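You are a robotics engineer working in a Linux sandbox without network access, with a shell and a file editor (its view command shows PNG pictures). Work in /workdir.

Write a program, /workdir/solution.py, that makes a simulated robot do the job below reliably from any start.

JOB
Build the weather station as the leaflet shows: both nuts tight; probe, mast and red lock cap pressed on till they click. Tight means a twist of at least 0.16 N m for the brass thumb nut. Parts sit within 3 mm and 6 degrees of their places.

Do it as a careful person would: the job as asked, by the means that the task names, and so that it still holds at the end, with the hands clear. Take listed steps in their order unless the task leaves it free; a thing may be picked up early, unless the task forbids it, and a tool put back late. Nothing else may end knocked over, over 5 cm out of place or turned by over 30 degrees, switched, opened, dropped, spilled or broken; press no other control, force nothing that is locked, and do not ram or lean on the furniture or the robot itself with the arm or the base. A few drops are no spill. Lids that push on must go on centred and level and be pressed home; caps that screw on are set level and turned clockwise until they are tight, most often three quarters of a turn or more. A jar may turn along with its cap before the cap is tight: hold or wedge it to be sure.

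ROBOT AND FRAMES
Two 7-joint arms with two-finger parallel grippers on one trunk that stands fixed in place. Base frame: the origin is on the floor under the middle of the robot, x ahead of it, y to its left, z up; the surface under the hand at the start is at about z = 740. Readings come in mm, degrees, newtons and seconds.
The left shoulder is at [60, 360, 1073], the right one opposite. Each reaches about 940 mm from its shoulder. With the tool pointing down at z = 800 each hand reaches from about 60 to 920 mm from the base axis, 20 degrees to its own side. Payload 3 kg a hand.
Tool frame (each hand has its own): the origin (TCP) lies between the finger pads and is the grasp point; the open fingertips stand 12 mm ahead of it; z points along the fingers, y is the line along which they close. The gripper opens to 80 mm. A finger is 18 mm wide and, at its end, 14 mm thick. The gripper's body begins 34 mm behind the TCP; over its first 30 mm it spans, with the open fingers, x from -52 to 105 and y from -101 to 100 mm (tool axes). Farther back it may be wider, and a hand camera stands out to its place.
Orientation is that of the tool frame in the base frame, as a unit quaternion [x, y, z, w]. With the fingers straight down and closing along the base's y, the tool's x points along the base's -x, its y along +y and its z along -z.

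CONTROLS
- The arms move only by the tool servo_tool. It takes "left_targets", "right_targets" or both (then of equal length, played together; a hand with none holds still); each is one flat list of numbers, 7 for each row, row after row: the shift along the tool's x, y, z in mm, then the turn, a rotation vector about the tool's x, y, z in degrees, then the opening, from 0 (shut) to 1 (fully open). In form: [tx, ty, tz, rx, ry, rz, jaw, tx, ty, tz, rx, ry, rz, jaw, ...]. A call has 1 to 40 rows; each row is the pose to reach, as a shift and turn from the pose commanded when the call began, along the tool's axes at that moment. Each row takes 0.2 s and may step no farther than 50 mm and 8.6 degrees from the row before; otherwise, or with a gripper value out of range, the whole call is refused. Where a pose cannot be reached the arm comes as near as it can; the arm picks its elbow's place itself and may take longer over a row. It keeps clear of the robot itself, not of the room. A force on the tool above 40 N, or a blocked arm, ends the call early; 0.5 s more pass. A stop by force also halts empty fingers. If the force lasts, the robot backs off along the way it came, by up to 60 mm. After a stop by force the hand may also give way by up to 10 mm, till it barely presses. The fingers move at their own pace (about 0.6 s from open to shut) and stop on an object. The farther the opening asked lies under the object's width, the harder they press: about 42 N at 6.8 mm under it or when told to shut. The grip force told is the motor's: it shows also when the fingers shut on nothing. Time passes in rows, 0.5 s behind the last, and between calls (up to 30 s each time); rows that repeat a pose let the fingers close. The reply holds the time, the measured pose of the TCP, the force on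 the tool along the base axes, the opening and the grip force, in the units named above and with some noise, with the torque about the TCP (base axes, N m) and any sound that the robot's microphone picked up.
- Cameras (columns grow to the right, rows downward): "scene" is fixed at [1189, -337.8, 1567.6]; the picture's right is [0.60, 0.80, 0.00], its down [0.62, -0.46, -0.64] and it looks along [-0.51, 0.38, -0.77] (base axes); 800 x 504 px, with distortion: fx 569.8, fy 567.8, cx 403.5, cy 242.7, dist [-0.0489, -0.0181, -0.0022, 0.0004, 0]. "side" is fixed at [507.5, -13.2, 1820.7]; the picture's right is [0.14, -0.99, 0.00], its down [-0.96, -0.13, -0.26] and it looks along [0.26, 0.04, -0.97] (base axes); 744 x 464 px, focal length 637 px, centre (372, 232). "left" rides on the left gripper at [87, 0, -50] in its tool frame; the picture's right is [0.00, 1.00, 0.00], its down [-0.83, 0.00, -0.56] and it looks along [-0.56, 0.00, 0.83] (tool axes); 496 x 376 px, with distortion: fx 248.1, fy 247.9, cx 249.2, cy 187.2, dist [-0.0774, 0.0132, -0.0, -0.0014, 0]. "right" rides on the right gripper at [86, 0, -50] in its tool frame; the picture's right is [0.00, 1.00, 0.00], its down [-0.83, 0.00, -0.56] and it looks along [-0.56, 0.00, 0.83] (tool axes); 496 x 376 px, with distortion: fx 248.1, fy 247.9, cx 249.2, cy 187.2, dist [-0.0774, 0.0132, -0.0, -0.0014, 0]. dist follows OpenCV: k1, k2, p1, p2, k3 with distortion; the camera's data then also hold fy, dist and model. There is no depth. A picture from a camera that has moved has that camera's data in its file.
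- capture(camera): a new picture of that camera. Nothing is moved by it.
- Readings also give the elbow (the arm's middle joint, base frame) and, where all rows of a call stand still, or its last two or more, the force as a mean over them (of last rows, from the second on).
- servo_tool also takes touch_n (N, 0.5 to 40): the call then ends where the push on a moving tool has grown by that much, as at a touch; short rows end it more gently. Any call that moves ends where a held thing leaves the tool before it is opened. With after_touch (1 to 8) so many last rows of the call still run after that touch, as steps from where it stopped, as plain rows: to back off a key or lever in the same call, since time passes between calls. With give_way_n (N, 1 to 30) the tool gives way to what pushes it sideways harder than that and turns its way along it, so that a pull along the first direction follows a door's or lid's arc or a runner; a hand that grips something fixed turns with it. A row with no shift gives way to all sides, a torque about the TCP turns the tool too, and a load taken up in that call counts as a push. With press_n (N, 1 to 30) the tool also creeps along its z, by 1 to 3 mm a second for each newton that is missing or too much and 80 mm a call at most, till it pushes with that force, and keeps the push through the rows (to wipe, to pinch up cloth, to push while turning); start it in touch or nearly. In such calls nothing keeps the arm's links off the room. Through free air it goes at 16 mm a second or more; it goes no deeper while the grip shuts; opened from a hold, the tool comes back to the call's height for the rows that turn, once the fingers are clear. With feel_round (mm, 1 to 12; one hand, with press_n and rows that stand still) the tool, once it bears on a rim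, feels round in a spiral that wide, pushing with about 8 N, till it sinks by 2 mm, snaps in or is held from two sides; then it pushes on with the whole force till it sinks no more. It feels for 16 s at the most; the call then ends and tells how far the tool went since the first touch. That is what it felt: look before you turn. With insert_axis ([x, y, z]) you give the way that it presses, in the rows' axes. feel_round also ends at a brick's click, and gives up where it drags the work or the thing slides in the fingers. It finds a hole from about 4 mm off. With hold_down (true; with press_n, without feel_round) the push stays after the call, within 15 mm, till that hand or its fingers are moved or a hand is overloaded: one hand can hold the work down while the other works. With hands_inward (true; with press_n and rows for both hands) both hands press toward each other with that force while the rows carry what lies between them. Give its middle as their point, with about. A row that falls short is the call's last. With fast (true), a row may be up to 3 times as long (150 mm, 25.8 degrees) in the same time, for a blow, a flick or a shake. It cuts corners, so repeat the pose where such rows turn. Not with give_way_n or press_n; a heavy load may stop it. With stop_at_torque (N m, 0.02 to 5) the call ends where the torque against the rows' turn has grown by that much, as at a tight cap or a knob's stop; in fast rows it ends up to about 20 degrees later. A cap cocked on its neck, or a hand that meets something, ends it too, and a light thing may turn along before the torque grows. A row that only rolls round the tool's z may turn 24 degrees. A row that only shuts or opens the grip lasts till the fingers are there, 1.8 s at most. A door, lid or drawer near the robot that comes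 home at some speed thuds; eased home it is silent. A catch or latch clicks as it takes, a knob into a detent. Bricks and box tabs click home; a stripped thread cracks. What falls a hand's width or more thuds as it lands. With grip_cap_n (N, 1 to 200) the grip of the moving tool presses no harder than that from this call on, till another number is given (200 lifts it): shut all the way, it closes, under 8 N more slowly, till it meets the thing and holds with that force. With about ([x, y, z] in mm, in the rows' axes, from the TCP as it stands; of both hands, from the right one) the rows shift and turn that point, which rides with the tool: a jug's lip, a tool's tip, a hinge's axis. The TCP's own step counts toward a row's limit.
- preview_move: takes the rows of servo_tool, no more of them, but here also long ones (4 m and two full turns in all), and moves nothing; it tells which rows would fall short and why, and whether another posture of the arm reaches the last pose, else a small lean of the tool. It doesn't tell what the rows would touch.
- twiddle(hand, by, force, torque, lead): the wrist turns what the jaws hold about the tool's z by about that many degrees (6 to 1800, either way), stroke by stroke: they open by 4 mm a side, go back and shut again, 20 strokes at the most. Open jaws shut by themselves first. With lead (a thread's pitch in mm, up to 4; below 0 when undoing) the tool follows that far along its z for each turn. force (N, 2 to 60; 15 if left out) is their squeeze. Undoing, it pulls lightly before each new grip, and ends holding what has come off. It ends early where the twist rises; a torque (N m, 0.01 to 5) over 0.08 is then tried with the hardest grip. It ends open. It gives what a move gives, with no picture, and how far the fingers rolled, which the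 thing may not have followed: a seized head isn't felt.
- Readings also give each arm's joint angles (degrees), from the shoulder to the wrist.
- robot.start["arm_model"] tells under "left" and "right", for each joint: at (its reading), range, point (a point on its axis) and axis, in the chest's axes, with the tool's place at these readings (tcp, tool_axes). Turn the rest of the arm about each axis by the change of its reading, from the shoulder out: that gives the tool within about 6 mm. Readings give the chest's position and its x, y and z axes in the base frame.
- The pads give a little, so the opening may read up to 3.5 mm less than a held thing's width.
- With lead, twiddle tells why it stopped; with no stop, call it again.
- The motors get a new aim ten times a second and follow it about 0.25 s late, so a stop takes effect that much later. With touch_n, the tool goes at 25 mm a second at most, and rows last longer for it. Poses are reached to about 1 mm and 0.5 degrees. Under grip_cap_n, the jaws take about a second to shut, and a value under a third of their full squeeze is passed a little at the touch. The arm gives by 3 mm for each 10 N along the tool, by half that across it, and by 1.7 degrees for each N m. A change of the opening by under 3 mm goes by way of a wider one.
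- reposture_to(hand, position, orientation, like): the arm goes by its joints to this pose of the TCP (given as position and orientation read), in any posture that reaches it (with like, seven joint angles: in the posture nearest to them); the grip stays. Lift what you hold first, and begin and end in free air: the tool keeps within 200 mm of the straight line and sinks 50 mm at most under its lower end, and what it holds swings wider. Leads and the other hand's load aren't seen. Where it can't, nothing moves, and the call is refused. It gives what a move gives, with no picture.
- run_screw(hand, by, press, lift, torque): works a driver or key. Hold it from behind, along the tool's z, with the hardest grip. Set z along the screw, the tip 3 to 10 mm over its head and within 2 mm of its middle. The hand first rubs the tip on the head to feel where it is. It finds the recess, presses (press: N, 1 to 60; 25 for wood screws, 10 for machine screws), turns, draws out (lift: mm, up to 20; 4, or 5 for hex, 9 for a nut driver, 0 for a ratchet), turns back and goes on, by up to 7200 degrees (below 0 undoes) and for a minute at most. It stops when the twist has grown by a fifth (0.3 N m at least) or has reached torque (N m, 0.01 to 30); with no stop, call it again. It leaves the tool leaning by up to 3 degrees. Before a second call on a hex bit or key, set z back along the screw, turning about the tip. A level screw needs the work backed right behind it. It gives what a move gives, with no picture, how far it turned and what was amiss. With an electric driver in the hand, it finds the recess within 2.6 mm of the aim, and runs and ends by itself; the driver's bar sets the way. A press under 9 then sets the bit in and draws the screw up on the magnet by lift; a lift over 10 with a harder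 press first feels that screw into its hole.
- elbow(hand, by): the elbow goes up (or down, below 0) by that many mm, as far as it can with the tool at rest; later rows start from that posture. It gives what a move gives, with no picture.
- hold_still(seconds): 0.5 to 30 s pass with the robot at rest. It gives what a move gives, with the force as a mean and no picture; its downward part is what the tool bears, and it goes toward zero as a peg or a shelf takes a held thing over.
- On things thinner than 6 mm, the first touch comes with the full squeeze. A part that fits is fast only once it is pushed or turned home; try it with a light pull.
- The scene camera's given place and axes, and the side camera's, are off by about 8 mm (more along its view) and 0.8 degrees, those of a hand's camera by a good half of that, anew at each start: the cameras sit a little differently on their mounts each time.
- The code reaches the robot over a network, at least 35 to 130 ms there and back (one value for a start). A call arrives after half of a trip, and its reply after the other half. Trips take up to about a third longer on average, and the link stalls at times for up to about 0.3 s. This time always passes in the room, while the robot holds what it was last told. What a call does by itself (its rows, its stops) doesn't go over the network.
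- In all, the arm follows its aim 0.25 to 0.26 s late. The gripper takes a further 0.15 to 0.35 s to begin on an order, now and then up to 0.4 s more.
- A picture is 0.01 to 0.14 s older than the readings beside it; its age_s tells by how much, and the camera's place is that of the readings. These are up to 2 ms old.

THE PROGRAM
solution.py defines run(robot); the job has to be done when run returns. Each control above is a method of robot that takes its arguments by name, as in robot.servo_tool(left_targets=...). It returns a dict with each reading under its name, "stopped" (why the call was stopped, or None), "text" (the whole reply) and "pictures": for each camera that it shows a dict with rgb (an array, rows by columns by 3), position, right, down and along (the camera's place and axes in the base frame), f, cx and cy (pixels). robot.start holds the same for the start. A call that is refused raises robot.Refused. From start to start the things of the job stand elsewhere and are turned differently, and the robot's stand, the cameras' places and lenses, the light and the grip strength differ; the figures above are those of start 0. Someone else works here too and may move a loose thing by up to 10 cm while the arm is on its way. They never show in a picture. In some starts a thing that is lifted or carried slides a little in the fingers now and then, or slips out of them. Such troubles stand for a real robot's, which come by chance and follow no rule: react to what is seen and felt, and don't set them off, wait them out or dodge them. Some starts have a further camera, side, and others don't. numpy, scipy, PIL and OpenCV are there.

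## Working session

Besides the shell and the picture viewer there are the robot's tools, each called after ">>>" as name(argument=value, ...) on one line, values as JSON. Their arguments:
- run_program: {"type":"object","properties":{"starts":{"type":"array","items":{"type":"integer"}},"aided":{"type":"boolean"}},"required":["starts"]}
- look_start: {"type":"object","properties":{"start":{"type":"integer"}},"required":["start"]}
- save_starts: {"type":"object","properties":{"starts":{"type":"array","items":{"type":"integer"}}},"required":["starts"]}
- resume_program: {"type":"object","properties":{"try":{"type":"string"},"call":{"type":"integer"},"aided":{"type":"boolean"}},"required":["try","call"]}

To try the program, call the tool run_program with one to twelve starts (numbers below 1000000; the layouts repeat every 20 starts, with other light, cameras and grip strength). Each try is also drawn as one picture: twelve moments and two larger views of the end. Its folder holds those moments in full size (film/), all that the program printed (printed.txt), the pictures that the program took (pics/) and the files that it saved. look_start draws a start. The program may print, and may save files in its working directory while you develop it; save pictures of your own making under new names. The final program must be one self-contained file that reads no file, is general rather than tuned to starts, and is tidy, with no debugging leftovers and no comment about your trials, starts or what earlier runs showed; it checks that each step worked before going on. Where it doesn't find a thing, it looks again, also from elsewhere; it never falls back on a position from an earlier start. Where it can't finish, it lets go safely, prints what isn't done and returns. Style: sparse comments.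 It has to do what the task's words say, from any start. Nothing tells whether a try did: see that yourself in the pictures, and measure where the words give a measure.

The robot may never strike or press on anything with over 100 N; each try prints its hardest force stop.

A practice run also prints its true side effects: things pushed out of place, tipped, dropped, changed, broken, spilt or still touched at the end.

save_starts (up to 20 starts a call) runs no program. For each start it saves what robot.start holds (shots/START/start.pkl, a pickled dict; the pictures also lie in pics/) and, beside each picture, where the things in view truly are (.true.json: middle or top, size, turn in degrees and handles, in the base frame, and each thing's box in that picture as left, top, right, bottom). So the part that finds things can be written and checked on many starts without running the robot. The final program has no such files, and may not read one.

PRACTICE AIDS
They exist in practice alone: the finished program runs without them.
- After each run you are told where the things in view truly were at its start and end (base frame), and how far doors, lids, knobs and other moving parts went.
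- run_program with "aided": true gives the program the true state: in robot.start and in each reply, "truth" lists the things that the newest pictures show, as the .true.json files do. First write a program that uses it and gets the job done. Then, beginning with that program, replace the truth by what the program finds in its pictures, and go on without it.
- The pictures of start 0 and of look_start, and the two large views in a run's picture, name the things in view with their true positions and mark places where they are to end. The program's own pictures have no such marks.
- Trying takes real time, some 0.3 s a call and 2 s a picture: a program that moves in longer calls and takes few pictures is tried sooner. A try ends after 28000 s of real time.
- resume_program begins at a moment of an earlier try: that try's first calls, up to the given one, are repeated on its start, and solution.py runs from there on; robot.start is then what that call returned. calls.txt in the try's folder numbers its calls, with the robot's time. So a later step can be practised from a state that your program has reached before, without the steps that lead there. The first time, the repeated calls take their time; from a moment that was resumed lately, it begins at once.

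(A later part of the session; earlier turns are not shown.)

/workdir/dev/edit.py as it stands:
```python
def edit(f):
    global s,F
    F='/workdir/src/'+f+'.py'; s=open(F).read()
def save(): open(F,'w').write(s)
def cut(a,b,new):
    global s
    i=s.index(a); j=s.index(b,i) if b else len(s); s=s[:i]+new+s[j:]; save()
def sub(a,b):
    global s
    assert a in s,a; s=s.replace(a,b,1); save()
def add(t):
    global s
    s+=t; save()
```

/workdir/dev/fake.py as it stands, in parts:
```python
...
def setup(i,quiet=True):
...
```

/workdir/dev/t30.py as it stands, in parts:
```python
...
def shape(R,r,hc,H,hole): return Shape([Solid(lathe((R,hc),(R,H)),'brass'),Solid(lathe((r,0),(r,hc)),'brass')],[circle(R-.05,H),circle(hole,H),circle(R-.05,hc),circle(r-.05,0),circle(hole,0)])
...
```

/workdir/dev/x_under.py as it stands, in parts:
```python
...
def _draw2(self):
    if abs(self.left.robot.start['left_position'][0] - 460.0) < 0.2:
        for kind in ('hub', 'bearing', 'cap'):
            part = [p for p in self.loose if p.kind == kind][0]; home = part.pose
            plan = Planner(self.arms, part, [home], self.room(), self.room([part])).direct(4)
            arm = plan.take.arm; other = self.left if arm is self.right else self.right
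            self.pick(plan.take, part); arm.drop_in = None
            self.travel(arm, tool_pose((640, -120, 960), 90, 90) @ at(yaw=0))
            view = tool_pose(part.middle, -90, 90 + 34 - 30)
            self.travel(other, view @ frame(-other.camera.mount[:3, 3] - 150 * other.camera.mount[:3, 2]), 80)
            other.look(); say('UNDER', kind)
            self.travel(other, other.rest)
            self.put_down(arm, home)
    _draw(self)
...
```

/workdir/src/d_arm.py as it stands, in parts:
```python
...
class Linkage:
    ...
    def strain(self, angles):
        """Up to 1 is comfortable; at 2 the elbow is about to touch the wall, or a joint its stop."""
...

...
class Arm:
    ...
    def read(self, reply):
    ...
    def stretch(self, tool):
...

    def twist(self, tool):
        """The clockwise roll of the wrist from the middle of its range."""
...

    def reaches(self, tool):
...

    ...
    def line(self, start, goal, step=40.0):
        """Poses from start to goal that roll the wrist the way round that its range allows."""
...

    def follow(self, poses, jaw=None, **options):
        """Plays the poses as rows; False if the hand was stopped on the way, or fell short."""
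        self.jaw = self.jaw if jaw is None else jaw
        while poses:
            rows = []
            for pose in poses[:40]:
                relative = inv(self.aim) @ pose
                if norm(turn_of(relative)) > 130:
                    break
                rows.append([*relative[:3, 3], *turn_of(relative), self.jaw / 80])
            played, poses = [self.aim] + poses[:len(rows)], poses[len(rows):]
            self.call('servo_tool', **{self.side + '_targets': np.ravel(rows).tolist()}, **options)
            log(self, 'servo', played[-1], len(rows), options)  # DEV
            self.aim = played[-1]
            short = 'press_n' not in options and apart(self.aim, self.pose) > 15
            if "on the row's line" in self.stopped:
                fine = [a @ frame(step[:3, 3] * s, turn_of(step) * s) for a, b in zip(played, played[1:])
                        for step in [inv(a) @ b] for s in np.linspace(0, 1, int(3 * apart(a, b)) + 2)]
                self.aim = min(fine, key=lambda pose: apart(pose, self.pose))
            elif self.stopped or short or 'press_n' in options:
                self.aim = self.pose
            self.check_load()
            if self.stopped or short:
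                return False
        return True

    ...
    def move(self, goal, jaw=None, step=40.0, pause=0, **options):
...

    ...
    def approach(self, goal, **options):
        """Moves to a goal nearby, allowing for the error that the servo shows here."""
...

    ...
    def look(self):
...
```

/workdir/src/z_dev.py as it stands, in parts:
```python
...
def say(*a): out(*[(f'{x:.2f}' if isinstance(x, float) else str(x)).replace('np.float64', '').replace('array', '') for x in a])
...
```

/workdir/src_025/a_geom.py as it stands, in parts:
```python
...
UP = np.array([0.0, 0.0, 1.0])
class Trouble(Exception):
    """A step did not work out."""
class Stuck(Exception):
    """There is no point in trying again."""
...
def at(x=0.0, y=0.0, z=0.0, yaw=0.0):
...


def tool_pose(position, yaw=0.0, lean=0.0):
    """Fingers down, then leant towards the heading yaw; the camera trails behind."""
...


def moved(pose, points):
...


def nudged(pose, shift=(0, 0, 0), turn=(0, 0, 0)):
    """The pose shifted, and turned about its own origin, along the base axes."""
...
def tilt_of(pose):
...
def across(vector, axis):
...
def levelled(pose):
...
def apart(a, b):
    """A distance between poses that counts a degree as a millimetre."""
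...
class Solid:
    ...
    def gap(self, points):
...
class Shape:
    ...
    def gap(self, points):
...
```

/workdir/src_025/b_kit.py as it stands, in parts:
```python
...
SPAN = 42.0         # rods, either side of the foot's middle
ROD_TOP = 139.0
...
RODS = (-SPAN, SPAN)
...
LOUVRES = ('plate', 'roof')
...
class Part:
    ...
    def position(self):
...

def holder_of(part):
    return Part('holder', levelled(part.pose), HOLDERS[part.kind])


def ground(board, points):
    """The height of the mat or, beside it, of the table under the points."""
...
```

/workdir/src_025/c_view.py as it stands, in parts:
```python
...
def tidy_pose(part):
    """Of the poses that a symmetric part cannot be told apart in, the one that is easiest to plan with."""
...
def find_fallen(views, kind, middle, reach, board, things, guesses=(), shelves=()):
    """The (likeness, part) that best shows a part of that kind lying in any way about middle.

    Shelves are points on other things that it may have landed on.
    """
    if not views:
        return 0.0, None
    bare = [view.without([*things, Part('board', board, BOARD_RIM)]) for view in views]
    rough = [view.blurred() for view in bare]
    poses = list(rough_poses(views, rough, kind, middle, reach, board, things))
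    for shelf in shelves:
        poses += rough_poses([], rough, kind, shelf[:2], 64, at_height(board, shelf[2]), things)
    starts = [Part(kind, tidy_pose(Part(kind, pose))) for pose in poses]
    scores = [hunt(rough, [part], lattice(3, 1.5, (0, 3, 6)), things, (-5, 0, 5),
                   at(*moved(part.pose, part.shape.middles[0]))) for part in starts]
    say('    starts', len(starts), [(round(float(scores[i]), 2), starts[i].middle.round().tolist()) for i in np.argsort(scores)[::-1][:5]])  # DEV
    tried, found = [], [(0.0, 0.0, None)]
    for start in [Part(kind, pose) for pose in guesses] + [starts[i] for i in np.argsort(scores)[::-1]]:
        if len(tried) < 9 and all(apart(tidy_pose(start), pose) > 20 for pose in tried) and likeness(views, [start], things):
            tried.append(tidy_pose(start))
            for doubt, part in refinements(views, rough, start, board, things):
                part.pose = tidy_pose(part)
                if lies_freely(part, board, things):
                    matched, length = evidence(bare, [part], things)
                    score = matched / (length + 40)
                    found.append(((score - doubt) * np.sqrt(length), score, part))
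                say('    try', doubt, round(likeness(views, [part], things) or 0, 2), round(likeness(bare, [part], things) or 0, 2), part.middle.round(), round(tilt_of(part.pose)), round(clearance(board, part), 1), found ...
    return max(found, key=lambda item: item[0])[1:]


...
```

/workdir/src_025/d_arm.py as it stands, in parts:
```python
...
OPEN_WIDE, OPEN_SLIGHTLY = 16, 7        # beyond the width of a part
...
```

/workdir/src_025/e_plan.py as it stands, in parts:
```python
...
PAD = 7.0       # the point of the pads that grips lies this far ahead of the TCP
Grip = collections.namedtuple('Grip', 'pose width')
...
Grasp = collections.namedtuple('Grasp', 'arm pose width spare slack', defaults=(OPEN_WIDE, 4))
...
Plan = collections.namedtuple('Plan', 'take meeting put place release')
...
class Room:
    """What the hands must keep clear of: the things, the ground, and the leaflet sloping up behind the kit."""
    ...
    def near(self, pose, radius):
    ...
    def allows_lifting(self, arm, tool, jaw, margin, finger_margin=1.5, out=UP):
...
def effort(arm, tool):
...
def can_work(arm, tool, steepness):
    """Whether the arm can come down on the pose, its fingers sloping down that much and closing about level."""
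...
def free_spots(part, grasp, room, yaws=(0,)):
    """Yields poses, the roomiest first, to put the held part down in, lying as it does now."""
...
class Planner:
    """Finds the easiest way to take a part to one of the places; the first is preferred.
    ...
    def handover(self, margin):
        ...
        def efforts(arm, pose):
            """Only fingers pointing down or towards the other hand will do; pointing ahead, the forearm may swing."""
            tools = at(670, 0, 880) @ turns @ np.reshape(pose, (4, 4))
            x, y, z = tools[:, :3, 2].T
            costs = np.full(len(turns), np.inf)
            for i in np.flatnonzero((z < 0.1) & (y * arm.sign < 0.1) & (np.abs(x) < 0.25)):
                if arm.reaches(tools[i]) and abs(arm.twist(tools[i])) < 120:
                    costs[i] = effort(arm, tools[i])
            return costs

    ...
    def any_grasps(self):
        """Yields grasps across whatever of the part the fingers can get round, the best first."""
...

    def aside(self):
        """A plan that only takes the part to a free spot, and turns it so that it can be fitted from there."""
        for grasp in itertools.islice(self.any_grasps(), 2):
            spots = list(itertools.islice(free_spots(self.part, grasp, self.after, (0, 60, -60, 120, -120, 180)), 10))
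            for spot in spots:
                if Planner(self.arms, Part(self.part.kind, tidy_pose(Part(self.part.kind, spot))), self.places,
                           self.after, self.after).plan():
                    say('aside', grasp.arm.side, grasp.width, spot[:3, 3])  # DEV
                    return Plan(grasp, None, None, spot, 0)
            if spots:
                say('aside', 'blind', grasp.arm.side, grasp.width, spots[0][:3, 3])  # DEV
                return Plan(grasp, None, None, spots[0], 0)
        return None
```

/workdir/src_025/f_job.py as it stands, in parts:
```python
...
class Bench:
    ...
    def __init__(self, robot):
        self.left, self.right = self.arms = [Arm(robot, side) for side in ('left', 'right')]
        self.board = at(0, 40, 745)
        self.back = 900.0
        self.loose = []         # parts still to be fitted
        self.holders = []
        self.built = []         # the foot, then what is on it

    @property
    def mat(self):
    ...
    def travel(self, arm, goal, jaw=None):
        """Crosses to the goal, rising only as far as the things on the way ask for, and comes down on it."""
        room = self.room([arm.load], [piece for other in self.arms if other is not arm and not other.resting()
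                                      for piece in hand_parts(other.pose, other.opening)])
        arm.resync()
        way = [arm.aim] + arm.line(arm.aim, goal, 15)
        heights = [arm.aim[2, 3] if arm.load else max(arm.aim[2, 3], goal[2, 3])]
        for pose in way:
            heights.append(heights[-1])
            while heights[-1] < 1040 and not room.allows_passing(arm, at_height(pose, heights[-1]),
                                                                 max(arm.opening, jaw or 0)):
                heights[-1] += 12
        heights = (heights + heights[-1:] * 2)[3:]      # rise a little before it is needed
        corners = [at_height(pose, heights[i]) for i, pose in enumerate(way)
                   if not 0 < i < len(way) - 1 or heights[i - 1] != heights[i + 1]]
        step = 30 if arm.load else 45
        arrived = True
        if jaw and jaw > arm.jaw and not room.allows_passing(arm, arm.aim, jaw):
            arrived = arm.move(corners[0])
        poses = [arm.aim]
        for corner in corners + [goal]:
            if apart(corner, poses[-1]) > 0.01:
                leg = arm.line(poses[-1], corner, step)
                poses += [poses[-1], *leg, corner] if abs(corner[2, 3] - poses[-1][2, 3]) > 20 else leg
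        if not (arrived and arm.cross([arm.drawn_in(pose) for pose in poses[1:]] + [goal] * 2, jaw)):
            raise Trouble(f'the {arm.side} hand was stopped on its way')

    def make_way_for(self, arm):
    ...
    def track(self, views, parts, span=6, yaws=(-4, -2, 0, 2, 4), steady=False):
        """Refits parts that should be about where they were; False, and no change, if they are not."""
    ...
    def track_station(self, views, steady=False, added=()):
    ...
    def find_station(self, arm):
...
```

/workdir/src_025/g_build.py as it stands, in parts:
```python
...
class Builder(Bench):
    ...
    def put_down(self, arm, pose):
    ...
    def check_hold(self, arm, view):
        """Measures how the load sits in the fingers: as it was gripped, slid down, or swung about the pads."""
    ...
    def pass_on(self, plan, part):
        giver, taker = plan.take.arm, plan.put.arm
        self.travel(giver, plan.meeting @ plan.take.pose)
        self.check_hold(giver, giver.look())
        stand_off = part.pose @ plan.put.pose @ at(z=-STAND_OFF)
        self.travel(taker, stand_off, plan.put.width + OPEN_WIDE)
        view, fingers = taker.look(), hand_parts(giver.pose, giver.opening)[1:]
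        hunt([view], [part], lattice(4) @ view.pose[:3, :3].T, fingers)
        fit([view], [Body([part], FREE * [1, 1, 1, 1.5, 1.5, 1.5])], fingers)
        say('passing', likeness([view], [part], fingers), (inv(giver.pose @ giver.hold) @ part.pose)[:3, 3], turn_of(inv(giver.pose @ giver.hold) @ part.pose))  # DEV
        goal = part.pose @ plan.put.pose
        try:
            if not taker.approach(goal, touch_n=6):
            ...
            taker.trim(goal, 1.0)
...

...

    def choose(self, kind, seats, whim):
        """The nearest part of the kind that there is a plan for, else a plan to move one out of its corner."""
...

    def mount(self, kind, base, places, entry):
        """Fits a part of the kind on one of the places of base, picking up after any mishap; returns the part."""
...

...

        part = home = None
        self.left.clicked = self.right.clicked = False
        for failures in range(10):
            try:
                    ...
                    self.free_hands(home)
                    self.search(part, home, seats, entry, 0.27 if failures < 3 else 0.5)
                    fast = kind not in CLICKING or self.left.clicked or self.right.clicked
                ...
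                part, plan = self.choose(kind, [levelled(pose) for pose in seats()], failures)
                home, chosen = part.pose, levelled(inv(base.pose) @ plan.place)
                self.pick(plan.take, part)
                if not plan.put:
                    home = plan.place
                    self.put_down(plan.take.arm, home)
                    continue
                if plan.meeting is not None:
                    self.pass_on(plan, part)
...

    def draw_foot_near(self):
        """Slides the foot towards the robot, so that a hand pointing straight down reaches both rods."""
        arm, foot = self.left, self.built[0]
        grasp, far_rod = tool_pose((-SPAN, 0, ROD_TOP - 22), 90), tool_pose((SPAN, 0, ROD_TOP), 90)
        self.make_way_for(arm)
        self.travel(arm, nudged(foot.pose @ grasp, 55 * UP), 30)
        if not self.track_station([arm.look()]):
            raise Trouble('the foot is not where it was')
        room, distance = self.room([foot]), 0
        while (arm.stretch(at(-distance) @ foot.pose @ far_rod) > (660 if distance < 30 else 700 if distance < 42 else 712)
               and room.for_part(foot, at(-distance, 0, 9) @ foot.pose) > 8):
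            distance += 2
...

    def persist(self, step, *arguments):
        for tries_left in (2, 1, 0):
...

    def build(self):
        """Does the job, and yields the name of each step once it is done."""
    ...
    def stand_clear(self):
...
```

```bash
cd /workdir; for s in 4 6 7 9; do echo == $s; awk '/^handover/{p=1} /^=== plan/{k=$3; p=0} p&&/^(handover|check_hold|passing|TROUBLE|placed|hold)/{print k": "$0}' runs/025_start$s/log.txt | cut -c1-150 | sed 's/cost.*gap/gap/' | head -44; done
```

```text
== 4
plate: handover left gap 23.95 at [ 689.98 -130.24  927.98] [ 0.2  -0.97 -0.14] [-0.    1.    0.08]
plate: TROUBLE the plate is not where it was
plate: handover left gap 23.95 at [ 689.98 -130.24  927.98] [ 0.2  -0.97 -0.14] [-0.    1.    0.08]
plate: hold [-34.5   -9.43   9.49] planned [-34.87  -9.43  10.21]
plate: check_hold [(0.39), (0.3), (0.13)] [-0.78  0.71 -1.42] [ 0.  0. -0.]
plate: handover right gap 23.87 at [689.85 129.76 897.98] [ 0.13  0.98 -0.15] [ 0.18 -0.98  0.09]
plate: hold [-28.07  -0.     6.22] planned [-27.66  -0.     6.74]
plate: check_hold [(0.2), (0.07), (0.19)] [-0.9   0.27 -1.52] [-0. -0. -0.]
plate: passing 0.53 [-0.37 -0.11 -0.58] [-1.04 -2.51 -0.41]
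plate: hold [ 1.14  0.   14.81] planned [ 0.84  0.   14.96]
plate: check_hold [(0.57), (0.53), (0.46)] [0.1  0.04 0.16] [-0. -0.  0.]
plate: placed plate 0.70 [0.15 0.03 0.26] 0.10 0.10
roof: handover left gap 27.05 at [ 689.98 -130.24  927.98] [ 0.2  -0.97 -0.14] [-0.    1.    0.08]
roof: TROUBLE the roof is not where it was
roof: handover left gap 24.88 at [ 689.98 -130.24  927.98] [ 0.2  -0.97 -0.14] [-0.    1.    0.08]
roof: TROUBLE the roof is not between the fingers
roof: handover left gap 24.88 at [ 689.98 -130.24  927.98] [ 0.2  -0.97 -0.14] [-0.    1.    0.08]
roof: hold [-35.7    5.13   9.86] planned [-35.51   5.13   9.67]
roof: check_hold [(0.58), (0.55), (0.44)] [-0.1   0.02 -0.18] [-0.  0. -0.]
roof: handover left gap 23.32 at [654.85 129.74 897.98] [-0.11 -0.99  0.03] [ 0.22  0.98 -0.03]
roof: hold [26.78  0.    2.29] planned [27.   0.   2.5]
roof: check_hold [(0.59), (0.55), (0.49)] [-0.15 -0.28 -0.16] [-0.  0. -0.]
roof: passing 0.63 [ 0.35  0.04 -1.9 ] [-0.87 -0.35 -0.58]
roof: hold [ 1.1  -0.   15.03] planned [ 0.84 -0.   14.96]
roof: check_hold [(0.06), (0.41), (0.31)] [ 0.61 -0.11  5.72] [0. 0. 0.]
roof: placed roof 0.71 [ 0.13 -0.   -0.15] 0.30 0.00
cup: handover right gap 26.68 at [ 655.01 -200.26  987.98] [-0.08  0.18 -0.98] [ 0.06 -0.99 -0.1 ]
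cup: hold [-45.4    7.    17.65] planned [-45.17   7.    18.14]
cup: check_hold [(0.44), (0.34), (0.07)] [-0.57  0.56 -0.88] [ 0. -0.  0.]
cup: passing 0.35 [ 0.7  -1.03 -0.62] [ 2.69  0.2  -0.02]
cup: hold [ 4.04  0.   15.64] planned [ 3.85  0.   15.71]
cup: check_hold [(0.68), (0.65), (0.54)] [0.16 0.06 0.26] [0. 0. 0.]
cup: placed cup 0.49 [ 0.98  0.02 -0.36] 2.20 0.20
cap: handover right gap 12.22 at [654.85 129.74 957.98] [ 0.04  0.11 -0.99] [ 0.13 -0.99  0.  ]
cap: TROUBLE the cap is not between the fingers
cap: handover right gap 13.72 at [654.85 129.74 957.98] [ 0.04  0.11 -0.99] [ 0.13 -0.99  0.  ]
cap: hold [2.47 0.   6.36] planned [2.98 0.   6.69]
cap: check_hold [(0.5), (0.41), (0.31)] [-0.19 -0.07 -0.3 ] [-0.  0.  0.]
cap: passing 0.38 [0.71 0.45 0.4 ] [ 0.06  0.12 -0.03]
cap: hold [ 0.59 -0.   28.54] planned [ 0. -0. 29.]
cap: check_hold [(0.64), (0.52), (0.38)] [1.41 0.06 1.88] [ 0. -0. -0.]
cap: placed cap 0.44 [-0.41 -0.06  0.97] 0.40 -0.10
== 6
cup: handover right gap 10.52 at [ 654.13 -186.8   838.05] [ 0.17  0.79 -0.59] [-0.23 -0.57 -0.79]
cup: hold [44.58  7.   19.13] planned [44.9  7.  19.6]
cup: TROUBLE the right hand was stopped on its way
cup: check_hold [(0.41), (0.4), (0.29)] [-0.54 -0.37 -0.68] [-0.  0.  0.]
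cup: handover right gap 10.52 at [ 654.13 -186.8   838.05] [ 0.17  0.79 -0.59] [-0.23 -0.57 -0.79]
cup: hold [45.47  7.   20.49] planned [44.9  7.  19.6]
cup: TROUBLE the right hand was stopped on its way
cup: check_hold [(0.34), (0.4), (0.29)] [ 0.31 -0.35 -1.21] [0.   1.19 0.  ]
cup: handover right gap 10.52 at [ 654.13 -186.8   838.05] [ 0.17  0.79 -0.59] [-0.23 -0.57 -0.79]
cup: hold [44.5   7.   19.94] planned [44.9  7.  19.6]
cup: TROUBLE the right hand was stopped on its way
cup: check_hold [(0.41), (0.37), (0.26)] [-0.52 -0.17 -0.65] [ 0. -0. -0.]
cup: handover right gap 10.52 at [ 654.13 -186.8   838.05] [ 0.17  0.79 -0.59] [-0.23 -0.57 -0.79]
cup: hold [ 46.56 -11.06   9.78] planned [ 45.76 -11.06   9.6 ]
cup: check_hold [(0.05), (0.08), (-0.02)] [-1.77 -0.18 10.94] [ -0.   -11.94  -0.  ]
cup: handover right gap 10.52 at [ 654.13 -186.8   838.05] [ 0.17  0.79 -0.59] [-0.23 -0.57 -0.79]
cup: hold [45.73  9.46 10.76] planned [46.03  9.46  9.76]
cup: check_hold [(0.47), (0.44), (0.33)] [-0.54 -0.11 -0.72] [ 0. -0.  0.]
cup: handover right gap 25.15 at [ 654.95 -116.81  868.05] [ 0.02  0.09 -1.  ] [ 0.23 -0.97 -0.08]
cup: hold [45.87  9.69  8.91] planned [45.99  9.69  9.35]
cup: check_hold [(0.4), (0.41), (0.28)] [-0.01  0.14 -0.23] [-0.   -0.42 -0.  ]
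cup: handover right gap 25.15 at [ 654.95 -116.81  868.05] [ 0.02  0.09 -1.  ] [ 0.23 -0.97 -0.08]
cup: hold [-47.05  -7.     8.48] planned [-46.5  -7.    8.5]
cup: check_hold [(0.31), (0.22), (0.06)] [-0.71  0.17 -1.4 ] [-0. -0. -0.]
cup: passing 0.40 [ 1.83  0.58 -0.39] [-0.5   0.41  0.94]
cup: hold [-9.25  0.   14.9 ] planned [-9.25  0.   15.35]
cup: check_hold [(0.51), (0.48), (0.36)] [-0.24 -0.55 -0.21] [-0. -0. -0.]
cup: placed cup 0.53 [ 0.03 -0.   -0.28] 1.40 -0.00
== 7
cup: handover right gap 11.91 at [ 654.84 -130.32  868.94] [ 0.23  0.94 -0.26] [ 0.02 -0.29 -0.96]
cup: hold [28.74 37.9  -1.16] planned [28.36 37.9  -1.68]
cup: check_hold [(0.32), (0.31), (0.13)] [-0.47 -0.36 -0.55] [-0. -0. -0.]
cup: handover right gap 13.31 at [ 689.84 -130.33  898.94] [ 0.1   0.99 -0.1 ] [ 0.03 -0.14 -0.99]
cup: hold [44.84 -7.   17.92] planned [45.17 -7.   18.14]
cup: TROUBLE the right hand was stopped on its way
cup: check_hold [(0.45), (0.38), (0.28)] [-0.31  0.16 -0.31] [-0.  0.  0.]
cup: handover right gap 18.97 at [ 654.84 -130.32  898.94] [ 0.04  1.   -0.02] [-0.01 -0.14 -0.99]
cup: hold [42.2  -7.   27.67] planned [41.87 -7.   27.28]
cup: TROUBLE the right hand was stopped on its way
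cup: check_hold [(0.39), (0.44), (0.35)] [-0.97  0.52  1.45] [-0.   -3.46  0.  ]
cup: handover right gap 30.00 at [ 654.82 -200.32  958.94] [-0.08  0.18 -0.98] [ 0.17 -0.98 -0.09]
cup: hold [-44.5   7.   18.6] planned [-45.17   7.    18.14]
cup: check_hold [(0.28), (0.34), (0.03)] [15.94  0.61 24.22] [-0.   37.29 -0.  ]
cup: TROUBLE the left hand was stopped on its way
cup: check_hold [(0.41), (0.38), (0.3)] [ 0.27 -0.68  0.32] [-0. -0. -0.]
cup: handover right gap 13.31 at [ 689.84 -130.33  898.94] [ 0.1   0.99 -0.1 ] [ 0.03 -0.14 -0.99]
cup: hold [45.26 -7.   18.46] planned [45.17 -7.   18.14]
cup: TROUBLE the right hand was stopped on its way
cup: check_hold [(0.37), (0.31), (0.22)] [-0.09 -0.37 -0.09] [-0. -0.  0.]
cup: handover right gap 16.93 at [ 689.84 -130.33  898.94] [ 0.1   0.99 -0.1 ] [ 0.13 -0.17 -0.98]
cup: hold [45.44 -7.   18.34] planned [45.17 -7.   18.14]
cup: TROUBLE the right hand was stopped on its way
cup: check_hold [(0.35), (0.36), (0.27)] [-1.12  0.32  3.34] [-0.   -5.14  0.  ]
cup: handover right gap 24.65 at [ 689.84 -130.33  898.94] [0.2  0.98 0.01] [ 0.01 -0.18 -0.98]
cup: hold [36.73 -7.   35.89] planned [36.74 -7.   35.55]
cup: TROUBLE the right hand was stopped on its way
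cup: check_hold [(0.42), (0.38), (0.33)] [0.26 0.05 0.26] [0. 0. 0.]
cup: handover right gap 18.97 at [ 654.84 -130.32  898.94] [ 0.04  1.   -0.02] [-0.01 -0.14 -0.99]
cup: hold [41.89 -7.   27.62] planned [41.87 -7.   27.28]
cup: check_hold [(0.36), (0.31), (0.21)] [-0.15 -0.35 -0.15] [-0.  0. -0.]
cup: passing 0.42 [ 0.33 -0.9  -0.05] [ 4.01  0.4  -0.48]
cup: hold [ 2.86  0.   16.24] planned [ 2.97  0.   16.01]
cup: TROUBLE the right hand was stopped on its way
cup: check_hold [(0.53), (0.51), (0.29)] [-0.42 -0.23 -0.72] [-0. -0.  0.]
cup: handover right gap 24.65 at [ 689.84 -130.33  898.94] [0.2  0.98 0.01] [ 0.01 -0.18 -0.98]
cup: hold [44.69 15.58  9.54] planned [44.21 15.58  9.54]
cup: check_hold [(0.41), (0.37), (0.26)] [-0.17  0.01 -0.21] [-0.  0.  0.]
cup: handover right gap 14.67 at [654.85 -50.32 928.94] [0.2  0.98 0.01] [-0.06 -0.1  -0.99]
cup: TROUBLE the right hand was stopped on its way
== 9
cup: handover right gap 26.25 at [ 654.9  -130.38  899.37] [0.2  0.98 0.01] [ 0.01 -0.18 -0.98]
cup: hold [35.27 -7.   38.56] planned [35.24 -7.   38.15]
cup: TROUBLE the right hand was stopped on its way
cup: check_hold [(0.5), (0.49), (0.39)] [ 0.13 -0.26  0.14] [ 0.  0. -0.]
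cup: handover right gap 26.25 at [ 654.9  -130.38  899.37] [0.2  0.98 0.01] [ 0.01 -0.18 -0.98]
cup: hold [34.51 -7.   38.93] planned [35.24 -7.   38.15]
cup: TROUBLE the right hand was stopped on its way
cup: check_hold [(0.4), (0.48), (0.33)] [-1.85 -0.31  1.6 ] [ 0.   -3.79 -0.  ]
cup: handover right gap 26.25 at [ 654.9  -130.38  899.37] [0.2  0.98 0.01] [ 0.01 -0.18 -0.98]
cup: hold [34.8  -7.   37.86] planned [35.24 -7.   38.15]
cup: TROUBLE the right hand was stopped on its way
cup: check_hold [(0.53), (0.5), (0.37)] [ 0.26 -0.18  0.28] [ 0. -0.  0.]
cup: handover right gap 15.04 at [654.91 -50.38 929.37] [0.2  0.98 0.01] [-0.06 -0.1  -0.99]
cup: hold [36.37 -7.   35.  ] planned [36.74 -7.   35.55]
cup: TROUBLE the right hand was stopped on its way
cup: check_hold [(0.5), (0.47), (0.4)] [-0.01  0.16 -0.01] [ 0. -0. -0.]
cup: handover right gap 26.15 at [ 654.9  -130.38  899.37] [0.2  0.98 0.01] [ 0.01 -0.18 -0.98]
cup: hold [36.28 -7.   36.07] planned [36.74 -7.   35.55]
cup: TROUBLE the right hand was stopped on its way
cup: check_hold [(0.44), (0.43), (0.34)] [-0.71 -0.6  -0.76] [-0.  0.  0.]
cup: handover right gap 26.15 at [ 654.9  -130.38  899.37] [0.2  0.98 0.01] [ 0.01 -0.18 -0.98]
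cup: hold [37.42 -7.   35.63] planned [36.74 -7.   35.55]
cup: TROUBLE the right hand was stopped on its way
cup: check_hold [(0.46), (0.55), (0.4)] [-0.78 -0.18  0.66] [-0.   -2.87  0.  ]
cup: handover right gap 28.87 at [ 654.9  -130.38  899.37] [-0.01  1.    0.05] [ 0.01 -0.18 -0.98]
cup: hold [30.75 -7.   42.46] planned [30.   -7.   42.56]
cup: TROUBLE the right hand was stopped on its way
cup: check_hold [(0.44), (0.48), (0.32)] [-1.57 -0.05  1.21] [-0.   -3.33  0.  ]
cup: TROUBLE the right hand was stopped on its way
cup: TROUBLE the right hand was stopped on its way
cup: TROUBLE the right hand was stopped on its way
```

```bash
cd /workdir; cat > /tmp/e3.py <<'E'
exec(open('/workdir/dev/edit.py').read())
edit('d_arm')
sub('''    def follow(self, poses''','''    def stations(self, goal):
        """The ends of a long way; between two slants the hand comes upright, or the wrist would wind itself up."""
        one, other = self.aim[:3, 2], goal[:3, 2]
        if max(-one[2], -other[2]) > 0.92 or one @ other > 0.82:
            return [self.aim, goal]
        middle = tool_pose((self.aim[:3, 3] + goal[:3, 3]) / 2)
        return [self.aim, middle @ at(yaw=(self.twist(self.aim) + self.twist(goal)) / 2 - self.twist(middle)), goal]

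    def follow(self, poses'''.replace('stations','waypoints').replace("The ends of a long way; between","The poses that a long way leads through; between"))
edit('f_job')
sub('''        way = [arm.aim] + arm.line(arm.aim, goal, 15)
''','''        legs = [arm.line(*ends, 15) for ends in itertools.pairwise(arm.waypoints(goal))]
        way = sum(legs, [arm.aim])
''')
sub('''                   if not 0 < i < len(way) - 1 or heights[i - 1] != heights[i + 1]]''','''                   if i in (0, len(legs[0]), len(way) - 1) or heights[i - 1] != heights[i + 1]]''')
edit('e_plan')
sub('''                    costs[i] = effort(arm, tools[i])''','''                    costs[i] = effort(arm, tools[i]) + ((180 - tilt_of(tools[i])) / 20) ** 2''')
cut('    def aside(self):',None,'''    def aside(self, room):
        """A plan that only takes the part to a free spot of the room, turned so that it can be fitted from there."""
        for grasp in itertools.islice(self.any_grasps(), 2):
            spots = list(itertools.islice(free_spots(self.part, grasp, room, (0, 60, -60, 120, -120, 180)), 10))
            for spot in spots:
                lying = Part(self.part.kind, tidy_pose(Part(self.part.kind, spot)))
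                if Planner(self.arms, lying, self.places, room, room).plan():
                    say('aside', grasp.arm.side, grasp.width, spot[:3, 3])  # DEV
                    return Plan(grasp, None, None, spot, 0)
            if spots:
                say('aside', 'blind', grasp.arm.side, grasp.width, spots[0][:3, 3])  # DEV
                return Plan(grasp, None, None, spots[0], 0)
        return None


def station_grasp(arms, built, room, shift):
    """The easiest grasp, in the foot's frame, for carrying the station by shift: by a rod, or by the clamped stack."""
    foot = built[0]
    levels = [part.position[2] - foot.position[2] for part in built if part.kind in LOUVRES]
    if any(part.kind == 'nut' for part in built):
        grips = [(Grip(at(x, 0, level + 5), 58), yaw) for level in levels for x in (0, -20, 20, -32, 32) for yaw in (0, 180)]
    else:
        height = np.clip(max(levels, default=0) + 25, ROD_TOP - 29, ROD_TOP - 4)
        grips = [(Grip(at(x, 0, height), 6), yaw) for x in RODS for yaw in (90, -90)]
    options = []
    for arm, (grip, yaw), lean in itertools.product(arms, grips, range(-66, 67, 6)):
        pose = grip.pose @ tool_pose((0, 0, 0), yaw, lean) @ at(z=-PAD)
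        tools = [foot.pose @ pose, nudged(foot.pose @ pose, shift)]
        if all(can_work(arm, tool, 0.4) and arm.reaches(tool @ at(z=-55)) for tool in tools):
            cost = sum(effort(arm, tool) for tool in tools) + abs(grip.pose[0, 3]) - grip.pose[2, 3] / 4
            options.append((cost, tools, Grasp(arm, pose, grip.width, 20)))
    station = Room(built)
    for _, (here, there), grasp in sorted(options, key=lambda item: item[0]):
        if all(space.allows_lifting(grasp.arm, tool, grasp.width + OPEN_WIDE, 4, out=-tool[:3, 2])
               for space, tool in ((station, here), (room, here), (room, there))):
            return grasp
    return None


def can_slide(foot, room, shift):
    """Whether the foot stays on the mat, and comes no closer to anything, if it goes straight by shift."""
    poses = [nudged(foot.pose, shift * s) for s in np.linspace(0, 1, int(norm(shift) / 10) + 2)]
    gaps = [foot.shape.gap(room.near(pose, 160)) for pose in poses]
    return min(gaps) > min(gaps[0] - 1, 7) and ground(room.board, moved(poses[-1], foot.shape.cloud)).min() == room.board[2, 3]
''')
edit('g_build')
sub('''        self.check_hold(giver, giver.look())
        stand_off''','''        self.check_hold(giver, giver.look())
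        if apart(giver.hold, inv(plan.take.pose)) > 15:
            raise Trouble(f'the {part.kind} has shifted in the fingers')
        stand_off''')
cut('    def choose(self','    def mount(','''    def carry_station(self, shift):
        grasp = station_grasp(self.arms, self.built, self.room(self.built), shift)
        if not grasp:
            raise Trouble('there is no way to grip the station')
        arm, foot = grasp.arm, self.built[0]
        say('carry', shift, arm.side, grasp.pose[:3, 3], round(180 - tilt_of(grasp.pose)))  # DEV
        self.make_way_for(arm)
        self.travel(arm, foot.pose @ grasp.pose @ at(z=-55), grasp.width + grasp.spare)
        if not self.track_station([arm.look()]):
            raise Trouble('the station is not where it was')
        if not arm.approach(foot.pose @ grasp.pose, touch_n=8):
            arm.move(arm.aim @ at(z=-40), step=20)
            raise Trouble('the fingers met something above the station')
        arm.grip(0)
        start = arm.pose[:3, 3]
        if arm.shift(10 * UP, step=4) and arm.shift(shift, step=8):
            arm.shift(-10 * UP, step=3, pause=2)
        arm.grip(grasp.width + grasp.spare)
        for part in self.built:
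            part.pose = nudged(part.pose, across(arm.pose[:3, 3] - start, UP))
        arm.move(arm.aim @ at(z=-55), step=20, pause=3)
        if not self.track([arm.look()], self.built, 10):
            self.find_station(arm)

    def make_room(self, part):
        """Carries the station away from a part that it keeps the hands from; False if that would not help."""
        foot, room = self.built[0], self.room(self.built)
        shifts = []
        for heading in range(0, 360, 30):
            ways = [length * at(yaw=heading)[:3, 0] for length in range(20, 170, 10)]
            shifts += list(itertools.takewhile(lambda way: can_slide(foot, room, way), ways))[-1:]
        for shift in sorted(shifts, key=lambda way: -norm((foot.position + way - part.middle)[:2]))[:7]:
            after = self.room([part, *self.built], shifted(self.built, shift))
            if (next(Planner(self.arms, part, [], after, after).any_grasps(), None)
                    and station_grasp(self.arms, self.built, room, shift)):
                self.berth = foot.position if self.berth is None else self.berth
                self.carry_station(shift)
                return True
        return False

    def way_back(self):
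        return across(self.berth - self.built[0].position, UP)

    def return_station(self):
        if self.berth is not None and can_slide(self.built[0], self.room(self.built), self.way_back()):
            self.carry_station(self.way_back())
            if norm(self.way_back()) < 12:
                self.berth = None

    def choose(self, kind, seats, whim):
        """The nearest part of the kind that there is a plan for, to fit it or to move it out of its corner."""
        parts = sorted((part for part in self.loose if part.kind == kind),
                       key=lambda part: (tilt_of(part.pose) > 20, norm((part.position - seats[0][:3, 3])[:2])))
        keep_free = []
        if self.berth is not None:
            keep_free = shifted(self.built, self.way_back()) + shifted(self.built[:1], self.way_back() / 2)
            seats = [nudged(seat, self.way_back()) for seat in seats]
        for part in parts:
            say('\\n=== plan', kind, part.position, round(tilt_of(part.pose)))  # DEV
            planner = Planner(self.arms, part, seats, self.room(), self.room([part]), whim)
            plan = (not keep_free and planner.plan()) or planner.aside(self.room([part], keep_free))
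            if plan:
                return part, plan
        return parts[0], None

''')
sub('''        self.left.clicked = self.right.clicked = False
        for failures in range(10):''','''        cornered = False
        self.left.clicked = self.right.clicked = False
        for failures in range(12):''')
sub("0.27 if failures < 3 else 0.5)","0.5 if cornered or failures % 4 == 3 else 0.27)")
sub('''                home, chosen = part.pose, levelled(inv(base.pose) @ plan.place)
''','''                home = part.pose
                if not plan:
                    if not self.make_room(part):
                        if cornered:
                            raise Stuck(f'there is no way to grip the {kind}')
                        cornered = True     # or it was a mistaken sighting
                    continue
                chosen = levelled(inv(base.pose) @ plan.place)
''')
sub('''                    self.put_down(plan.take.arm, home)
''','''                    self.put_down(plan.take.arm, home)
                    self.return_station()
''')
cut('    def draw_foot_near','    def persist','''    def draw_foot_near(self):
        """Carries the foot towards the robot, so that a hand pointing straight down reaches both rods."""
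        foot, room = self.built[0], self.room(self.built)
        far_rod, distance = foot.pose @ tool_pose((SPAN, 0, ROD_TOP), 90), 0
        while (self.left.stretch(at(-distance) @ far_rod) > (660 if distance < 30 else 700 if distance < 42 else 712)
               and can_slide(foot, room, np.array([-distance - 2, 0, 0]))):
            distance += 2
        if distance:
            self.carry_station(np.array([-distance, 0, 0]))

''')
edit('f_job')
sub('''        self.built = []         # the foot, then what is on it
''','''        self.built = []         # the foot, then what is on it
        self.berth = None       # where the station belongs while it stands aside
''')
edit('b_kit')
sub('''def holder_of(part):''','''def shifted(parts, shift):
    return [Part(part.kind, nudged(part.pose, shift), part.shape) for part in parts]


def holder_of(part):''')
edit('c_view')
sub('''                    score = matched / (length + 40)
''','''                    score = matched / (length + 40) * (1 if ground(board, part.middle) == board[2, 3] else 0.75)
''')
E
python3 /tmp/e3.py; python3 --version; cat > dev/t9.py <<'E'
from fake import *
import h
msgs=[]
h.say=lambda *a: msgs.append(' '.join(f'{x:.0f}' if isinstance(x,float) else str(x) for x in a)) if a[0] in('direct','TROUBLE','handover','aside','carry','STRAIN') else 0
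for i in map(int,sys.argv[1].split(',')):
    r,b=setup(i); t=time.time(); t0=0; x0=b.built[0].position.copy()
    for kind in b.build():
        if len(sys.argv)>2 or r.worst[0]<3 or r.unreach: print('  ',kind,[m[:60] for m in msgs],'sim',round(r.t-t0),'worst',r.worst[0],'unreach',r.unreach,'eases',r.eases,'strain',r.strain)
        msgs.clear(); t0=r.t; r.worst=(99,''); r.unreach=0; r.eases=0; r.strain=(0,)
    b.stand_clear(); print(i,'sim',round(r.t),'calls',r.calls,'cpu',round(time.time()-t),'drawn',b.built[0].position-x0)
E
cd dev; time python3 t9.py 0 v
```

```text
Python 3.13.15
   probe ['carry [-32   0   0] left [-42.  -0. 117.] 0', 'direct right lean 36 lift 0 yaw 75 90 release 0 cost 33'] sim 39 worst 4.9 unreach 0 eases 0 strain (np.float64(0.5), 'right', [4.0, -1.0, -2.0, 124.0, -0.0, 57.0, 2.0])
   plate ['direct left lean 0 lift 0 yaw 0 0 release 54 cost 8'] sim 23 worst 5.0 unreach 0 eases 0 strain (np.float64(0.48), 'right', [3.0, 0.0, -1.0, 126.0, 0.0, 54.0, 2.0])
   plate ['direct left lean 0 lift 0 yaw 0 0 release 36 cost 7'] sim 19 worst 18.0 unreach 0 eases 0 strain (np.float64(0.41), 'left', [6.0, 41.0, 14.0, 97.0, -13.0, 44.0, -63.0])
   plate ['direct left lean 6 lift 0 yaw 0 0 release 15 cost 43'] sim 19 worst 19.0 unreach 0 eases 0 strain (np.float64(0.39), 'left', [12.0, 56.0, 17.0, 69.0, -10.0, 55.0, -62.0])
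   plate ['direct left lean 0 lift 0 yaw 0 0 release 3 cost 8'] sim 19 worst 22.0 unreach 0 eases 0 strain (np.float64(0.42), 'left', [5.0, 45.0, 17.0, 80.0, -10.0, 55.0, -67.0])
   plate ['direct left lean 0 lift 0 yaw 0 0 release 0 cost 8'] sim 19 worst 19.0 unreach 0 eases 0 strain (np.float64(0.38), 'left', [7.0, 41.0, 15.0, 85.0, -12.0, 55.0, -64.0])
   roof ['direct left lean 0 lift 0 yaw 0 0 release 0 cost 19'] sim 18 worst 18.5 unreach 0 eases 0 strain (np.float64(0.29), 'left', [9.0, 49.0, 14.0, 69.0, -11.0, 63.0, -66.0])
   nut ['direct left lean 6 lift 0 yaw 45 60 release 0 cost 4'] sim 126 worst 10.1 unreach 0 eases 0 strain (np.float64(0.72), 'left', [1.0, 53.0, 32.0, 71.0, -28.0, 63.0, -150.0])
   nut ['direct right lean 6 lift 0 yaw 135 135 release 0 cost 4'] sim 133 worst 10.6 unreach 0 eases 0 strain (np.float64(0.55), 'left', [9.0, 64.0, 37.0, 53.0, -35.0, 72.0, -151.0])
   mast ['direct right lean 12 lift 4 yaw 120 135 release 0 cost 16'] sim 24 worst 12.9 unreach 0 eases 0 strain (np.float64(0.36), 'right', [3.0, 5.0, 2.0, 120.0, 1.0, 53.0, 0.0])
   bearing ['direct right lean 6 lift 3 yaw 150 120 release 0 cost 13'] sim 18 worst 10.2 unreach 0 eases 0 strain (np.float64(0.32), 'right', [12.0, 57.0, 12.0, 75.0, -8.0, 45.0, -37.0])
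   hub ['direct right lean 6 lift 0 yaw 120 120 release 0 cost 6'] sim 19 worst 13.0 unreach 0 eases 0 strain (np.float64(0.19), 'right', [18.0, 42.0, 10.0, 71.0, -6.0, 62.0, -12.0])
   cup ['direct right lean 6 lift 0 yaw 180 180 release 0 cost 20'] sim 20 worst 12.5 unreach 0 eases 0 strain (np.float64(0.86), 'right', [-7.0, 42.0, 16.0, 89.0, -4.0, 49.0, -83.0])
   cup ['direct right lean 12 lift 2 yaw 0 0 release 0 cost 44'] sim 20 worst 12.5 unreach 0 eases 0 strain (np.float64(0.26), 'right', [22.0, 66.0, -15.0, 54.0, 8.0, 60.0, 74.0])
   cup ['direct right lean 6 lift 0 yaw 180 180 release 0 cost 19'] sim 19 worst 12.5 unreach 0 eases 0 strain (np.float64(0.5), 'right', [-3.0, 36.0, 11.0, 111.0, 3.0, 33.0, -87.0])
   cap ['direct left lean 0 lift 2 yaw 15 45 release 0 cost 5'] sim 25 worst 11.0 unreach 0 eases 0 strain (np.float64(0.47), 'right', [10.0, 0.0, -8.0, 126.0, 0.0, 54.0, 2.0])
0 sim 565 calls 311 cpu 67 drawn [-32.  -0.   0.]
real	1m8.793s
user	1m7.601s
sys	0m0.248s
```

```bash
cd /workdir/dev; python3 - <<'E'
s=open('t17.py').read()
s=s.replace("('direct','TROUBLE','handover','aside')","('direct','TROUBLE','handover','aside','carry','STRAIN')")
s=s.replace("r.unreach=0; msgs.clear()","r.unreach=0; r.eases=0; r.strain=(0,); msgs.clear()")
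s=s.replace("[m for i,m in enumerate(msgs) if i+1==len(msgs) or not msgs[i+1].startswith('aside')][:3]","[m[:95 if m[0] in 'hS' else 42] for i,m in enumerate(msgs) if i+1==len(msgs) or not msgs[i+1].startswith('aside')][:6]")
s=s.replace("'unreach',r.unreach,","'unreach',r.unreach,'eases',r.eases,'strain',float(r.strain[0]),r.strain[1:] if r.strain[0]>1.5 else '',")
open('t17.py','w').write(s)
E
(timeout 560 python3 t17.py cup 14 > /tmp/o1.txt 2>&1 &) ; timeout 560 python3 t17.py probe,nut,bearing 7 > /tmp/o2.txt 2>&1; sleep 5; cat /tmp/o1.txt /tmp/o2.txt
```

```text
cup 0 [ 784. -127.] ['aside right 34 [ 703.56 -157.56  755.1 ]', 'handover right cost 74 gap 16 at [659.71 -51.95 839.  ] [ 0.    0.46 -0.89] [ 0.21 -0.87 -0.45]'] worst 4.6 [798.0, -128.0, 795.0] unreach 0 eases 0 strain 1.01  cpu 32
cup 1 [ 783. -176.] ['handover right cost 56 gap 28 at [693.56 128.27 959.  ] [ 0.17  0.54 -0.83] [-0.24 -0.83 -0.49]'] worst 12.5 [757.0, 24.0, 986.0] unreach 0 eases 2 strain 1.14  cpu 21
cup 0 [ 732. -159.] ['handover right cost 70 gap 28 at [ 660.22 -131.95  839.  ] [ 0.16  0.63 -0.76] [-0.03 -0.77 -0.'] worst 12.5 [768.0, 45.0, 985.0] unreach 0 eases 2 strain 1.19  cpu 19
cup 1 [ 716. -198.] ['handover right cost 55 gap 28 at [693.56 128.27 959.  ] [ 0.17  0.54 -0.83] [-0.24 -0.83 -0.49]'] worst 12.1 [724.0, 34.0, 967.0] unreach 0 eases 3 strain 1.11  cpu 29
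cup 0 [ 792. -190.] ['handover right cost 69 gap 28 at [ 660.22 -131.95  839.  ] [ 0.16  0.63 -0.76] [-0.03 -0.77 -0.'] worst 12.5 [768.0, 45.0, 985.0] unreach 0 eases 5 strain 1.11  cpu 16
cup 1 [ 741. -202.] ['handover right cost 56 gap 28 at [693.56 128.27 959.  ] [ 0.17  0.54 -0.83] [-0.24 -0.83 -0.49]'] worst 12.5 [757.0, 24.0, 986.0] unreach 0 eases 2 strain 1.14  cpu 30
cup 0 [826.  58.] ['carry [-80.   138.56   0.  ] left [-24.11 ', 'aside left 54 [765.13 335.04 755.1 ]', 'carry [  80.   -138.56    0.  ] left [-24.', 'handover left cost 61 gap 28 at [ 660.66 -201.95  869.  ] [ 0.17 -0.57 -0.81] [-0.19  0.78 -0.5'] worst -27.7 [715.0, 136.0, 885.0] unreach 0 eases 3 strain 1.12  cpu 78
cup 1 [ 798. -253.] ['aside right 36 [ 725.1  -190.55  755.42]', 'handover right cost 52 gap 14 at [ 660.22 -131.95  869.  ] [-0.06  0.86 -0.5 ] [ 0.16 -0.53 -0.'] worst 12.5 [757.0, 23.0, 985.0] unreach 0 eases 0 strain 0.67  cpu 29
cup 0 [677. -12.] ['handover left cost 58 gap 28 at [ 660.66 -201.95  869.  ] [ 0.17 -0.57 -0.81] [-0.19  0.78 -0.5'] worst 12.5 [768.0, 45.0, 985.0] unreach 0 eases 0 strain 0.94  cpu 21
cup 1 [689. -72.] ['aside right 36 [ 703.36 -158.18  755.42]', 'handover right cost 55 gap 14 at [ 660.22 -131.95  869.  ] [-0.06  0.86 -0.5 ] [ 0.16 -0.53 -0.'] worst 10.5 [705.0, -77.0, 795.0] unreach 0 eases 0 strain 0.68  cpu 47
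cup 0 [ 721. -165.] ['handover right cost 63 gap 28 at [ 660.22 -131.95  839.  ] [ 0.16  0.63 -0.76] [-0.03 -0.77 -0.'] worst 12.5 [768.0, 45.0, 985.0] unreach 0 eases 1 strain 0.99  cpu 13
cup 1 [ 795. -178.] ['handover right cost 56 gap 28 at [693.56 128.27 959.  ] [ 0.17  0.54 -0.83] [-0.24 -0.83 -0.49]'] worst 12.5 [757.0, 24.0, 986.0] unreach 0 eases 2 strain 1.11  cpu 20
cup 0 [ 775. -210.] ['aside right 34 [ 763.51 -161.19  755.1 ]', 'handover right cost 63 gap 28 at [ 660.22 -131.95  839.  ] [ 0.16  0.63 -0.76] [-0.03 -0.77 -0.'] worst 12.5 [768.0, 45.0, 985.0] unreach 0 eases 3 strain 0.91  cpu 24
cup 1 [ 708. -156.] ['handover right cost 56 gap 28 at [693.56 128.27 959.  ] [ 0.17  0.54 -0.83] [-0.24 -0.83 -0.49]'] worst 12.5 [757.0, 24.0, 986.0] unreach 0 eases 0 strain 1.02  cpu 17
probe 0 [843. -20.] ['aside right 45 [ 647.62 -171.18  756.66]', 'direct right lean -78 lift 3 yaw 0 -90 rel'] worst 3.0 [839.0, -26.0, 795.0] unreach 0 eases 6 strain 3.34 ('right', [56.0, 95.0, -32.0, 38.0, 100.0, -38.0, -225.0]) cpu 10
Trying again: the right hand was stopped on its way
Trying again: the right hand was stopped on its way
Trying again: the right hand was stopped on its way
Trying again: the right hand was stopped on its way
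Trying again: the right hand was stopped on its way
Trying again: the right hand was stopped on its way
Trying again: the right hand was stopped on its way
Trying again: the right hand was stopped on its way
Trying again: the right hand was stopped on its way
Trying again: the right hand was stopped on its way
Trying again: the right hand was stopped on its way
Trying again: the right hand was stopped on its way
probe 0 [764. -57.] ['aside right 52 [ 629.57 -187.32  756.66]', 'STRAIN 3 [3.1 3.4 3.9 4.5 5.1 5.5 5.3 5.  4.5 4.1 4.1 4.3 4.4 4.6 4.7 4.8 4.8 4.5 4.5 4.3 4.2 4', 'TROUBLE the right hand was stopped on its ', 'aside right 52 [ 629.57 -187.32  756.66]', 'STRAIN 3 [3.1 3.4 3.9 4.5 5.1 5.5 5.3 5.  4.5 4.1 4.1 4.3 4.4 4.6 4.7 4.8 4.8 4.5 4.5 4.3 4.2 4', 'TROUBLE the right hand was stopped on its '] worst 99  unreach 0 eases 3 strain 2.42 ('right', [66.0, 82.0, -40.0, 62.0, 96.0, -32.0, -214.0]) cpu 121
Trying again: the right hand was stopped on its way
Trying again: the right hand was stopped on its way
Trying again: the right hand was stopped on its way
Trying again: the right hand was stopped on its way
Trying again: the right hand was stopped on its way
Trying again: the right hand was stopped on its way
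Trying again: the right hand was stopped on its way
Trying again: the right hand was stopped on its way
Trying again: the right hand was stopped on its way
Trying again: the right hand was stopped on its way
Trying again: the right hand was stopped on its way
Trying again: the right hand was stopped on its way
probe 0 [815. -82.] ['aside right 15 [ 657.83 -197.33  756.66]', 'STRAIN 3 [2.8 2.9 3.1 3.2 3.3 3.3 3.3 3.3 3.3 3.5 3.6 3.7 3.8 3.9 3.8 4.  4.  3.8 4.  4.2 4.2 4', 'TROUBLE the right hand was stopped on its ', 'aside right 15 [ 657.83 -197.33  756.66]', 'STRAIN 3 [2.8 2.9 3.1 3.2 3.3 3.3 3.3 3.3 3.3 3.5 3.6 3.7 3.8 3.9 3.8 4.  4.  3.8 4.  4.2 4.2 4', 'TROUBLE the right hand was stopped on its '] worst 99  unreach 0 eases 1 strain 2.74 ('right', [36.0, 60.0, 10.0, 59.0, 98.0, -40.0, -218.0]) cpu 105
Trying again: the right hand was stopped on its way
Trying again: the right hand was stopped on its way
Trying again: the right hand was stopped on its way
Trying again: the right hand was stopped on its way
Trying again: the right hand was stopped on its way
Trying again: the right hand was stopped on its way
Trying again: the right hand was stopped on its way
Trying again: the right hand was stopped on its way
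Trying again: the right hand was stopped on its way
Trying again: the right hand was stopped on its way
Trying again: the right hand was stopped on its way
Trying again: the right hand was stopped on its way
probe 0 [867.  42.] ['carry [-25.98 -15.     0.  ] left [-42.  -', 'STRAIN 3 [2.8 3.3 3.9 4.1 3.7 3.2 2.9 2.8 2.8 2.8 2.9 3.  3.1 3.2 3.3 3.4 3.6 3.7 3.9 4.1 4.3 4', 'TROUBLE the right hand was stopped on its ', 'carry [-25.98 -15.     0.  ] left [-42.  -', 'STRAIN 3 [2.8 3.3 3.9 4.1 3.7 3.2 2.9 2.8 2.8 2.8 2.9 3.  3.1 3.2 3.3 3.4 3.6 3.7 3.9 4.1 4.3 4', 'TROUBLE the right hand was stopped on its '] worst 99  unreach 0 eases 0 strain 0.0  cpu 86
Trying again: the right hand was stopped on its way
Trying again: the right hand was stopped on its way
Trying again: the right hand was stopped on its way
Trying again: the right hand was stopped on its way
Trying again: the right hand was stopped on its way
Trying again: the right hand was stopped on its way
Trying again: the right hand was stopped on its way
Trying again: the right hand was stopped on its way
Trying again: the right hand was stopped on its way
Trying again: the right hand was stopped on its way
Trying again: the right hand was stopped on its way
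Trying again: the right hand was stopped on its way
probe 0 [825.  60.] ['aside left 46 [643.71 -78.01 756.66]', 'STRAIN 3 [2.8 3.3 3.9 4.1 3.7 3.2 2.9 2.8 2.8 2.8 2.9 3.  3.1 3.2 3.3 3.4 3.6 3.7 3.9 4.1 4.3 4', 'TROUBLE the right hand was stopped on its ', 'aside left 46 [643.71 -78.01 756.66]', 'STRAIN 3 [2.8 3.3 3.9 4.1 3.7 3.2 2.9 2.8 2.8 2.8 2.9 3.  3.1 3.2 3.3 3.4 3.6 3.7 3.9 4.1 4.3 4', 'TROUBLE the right hand was stopped on its '] worst 99  unreach 0 eases 0 strain 0.0  cpu 182
```

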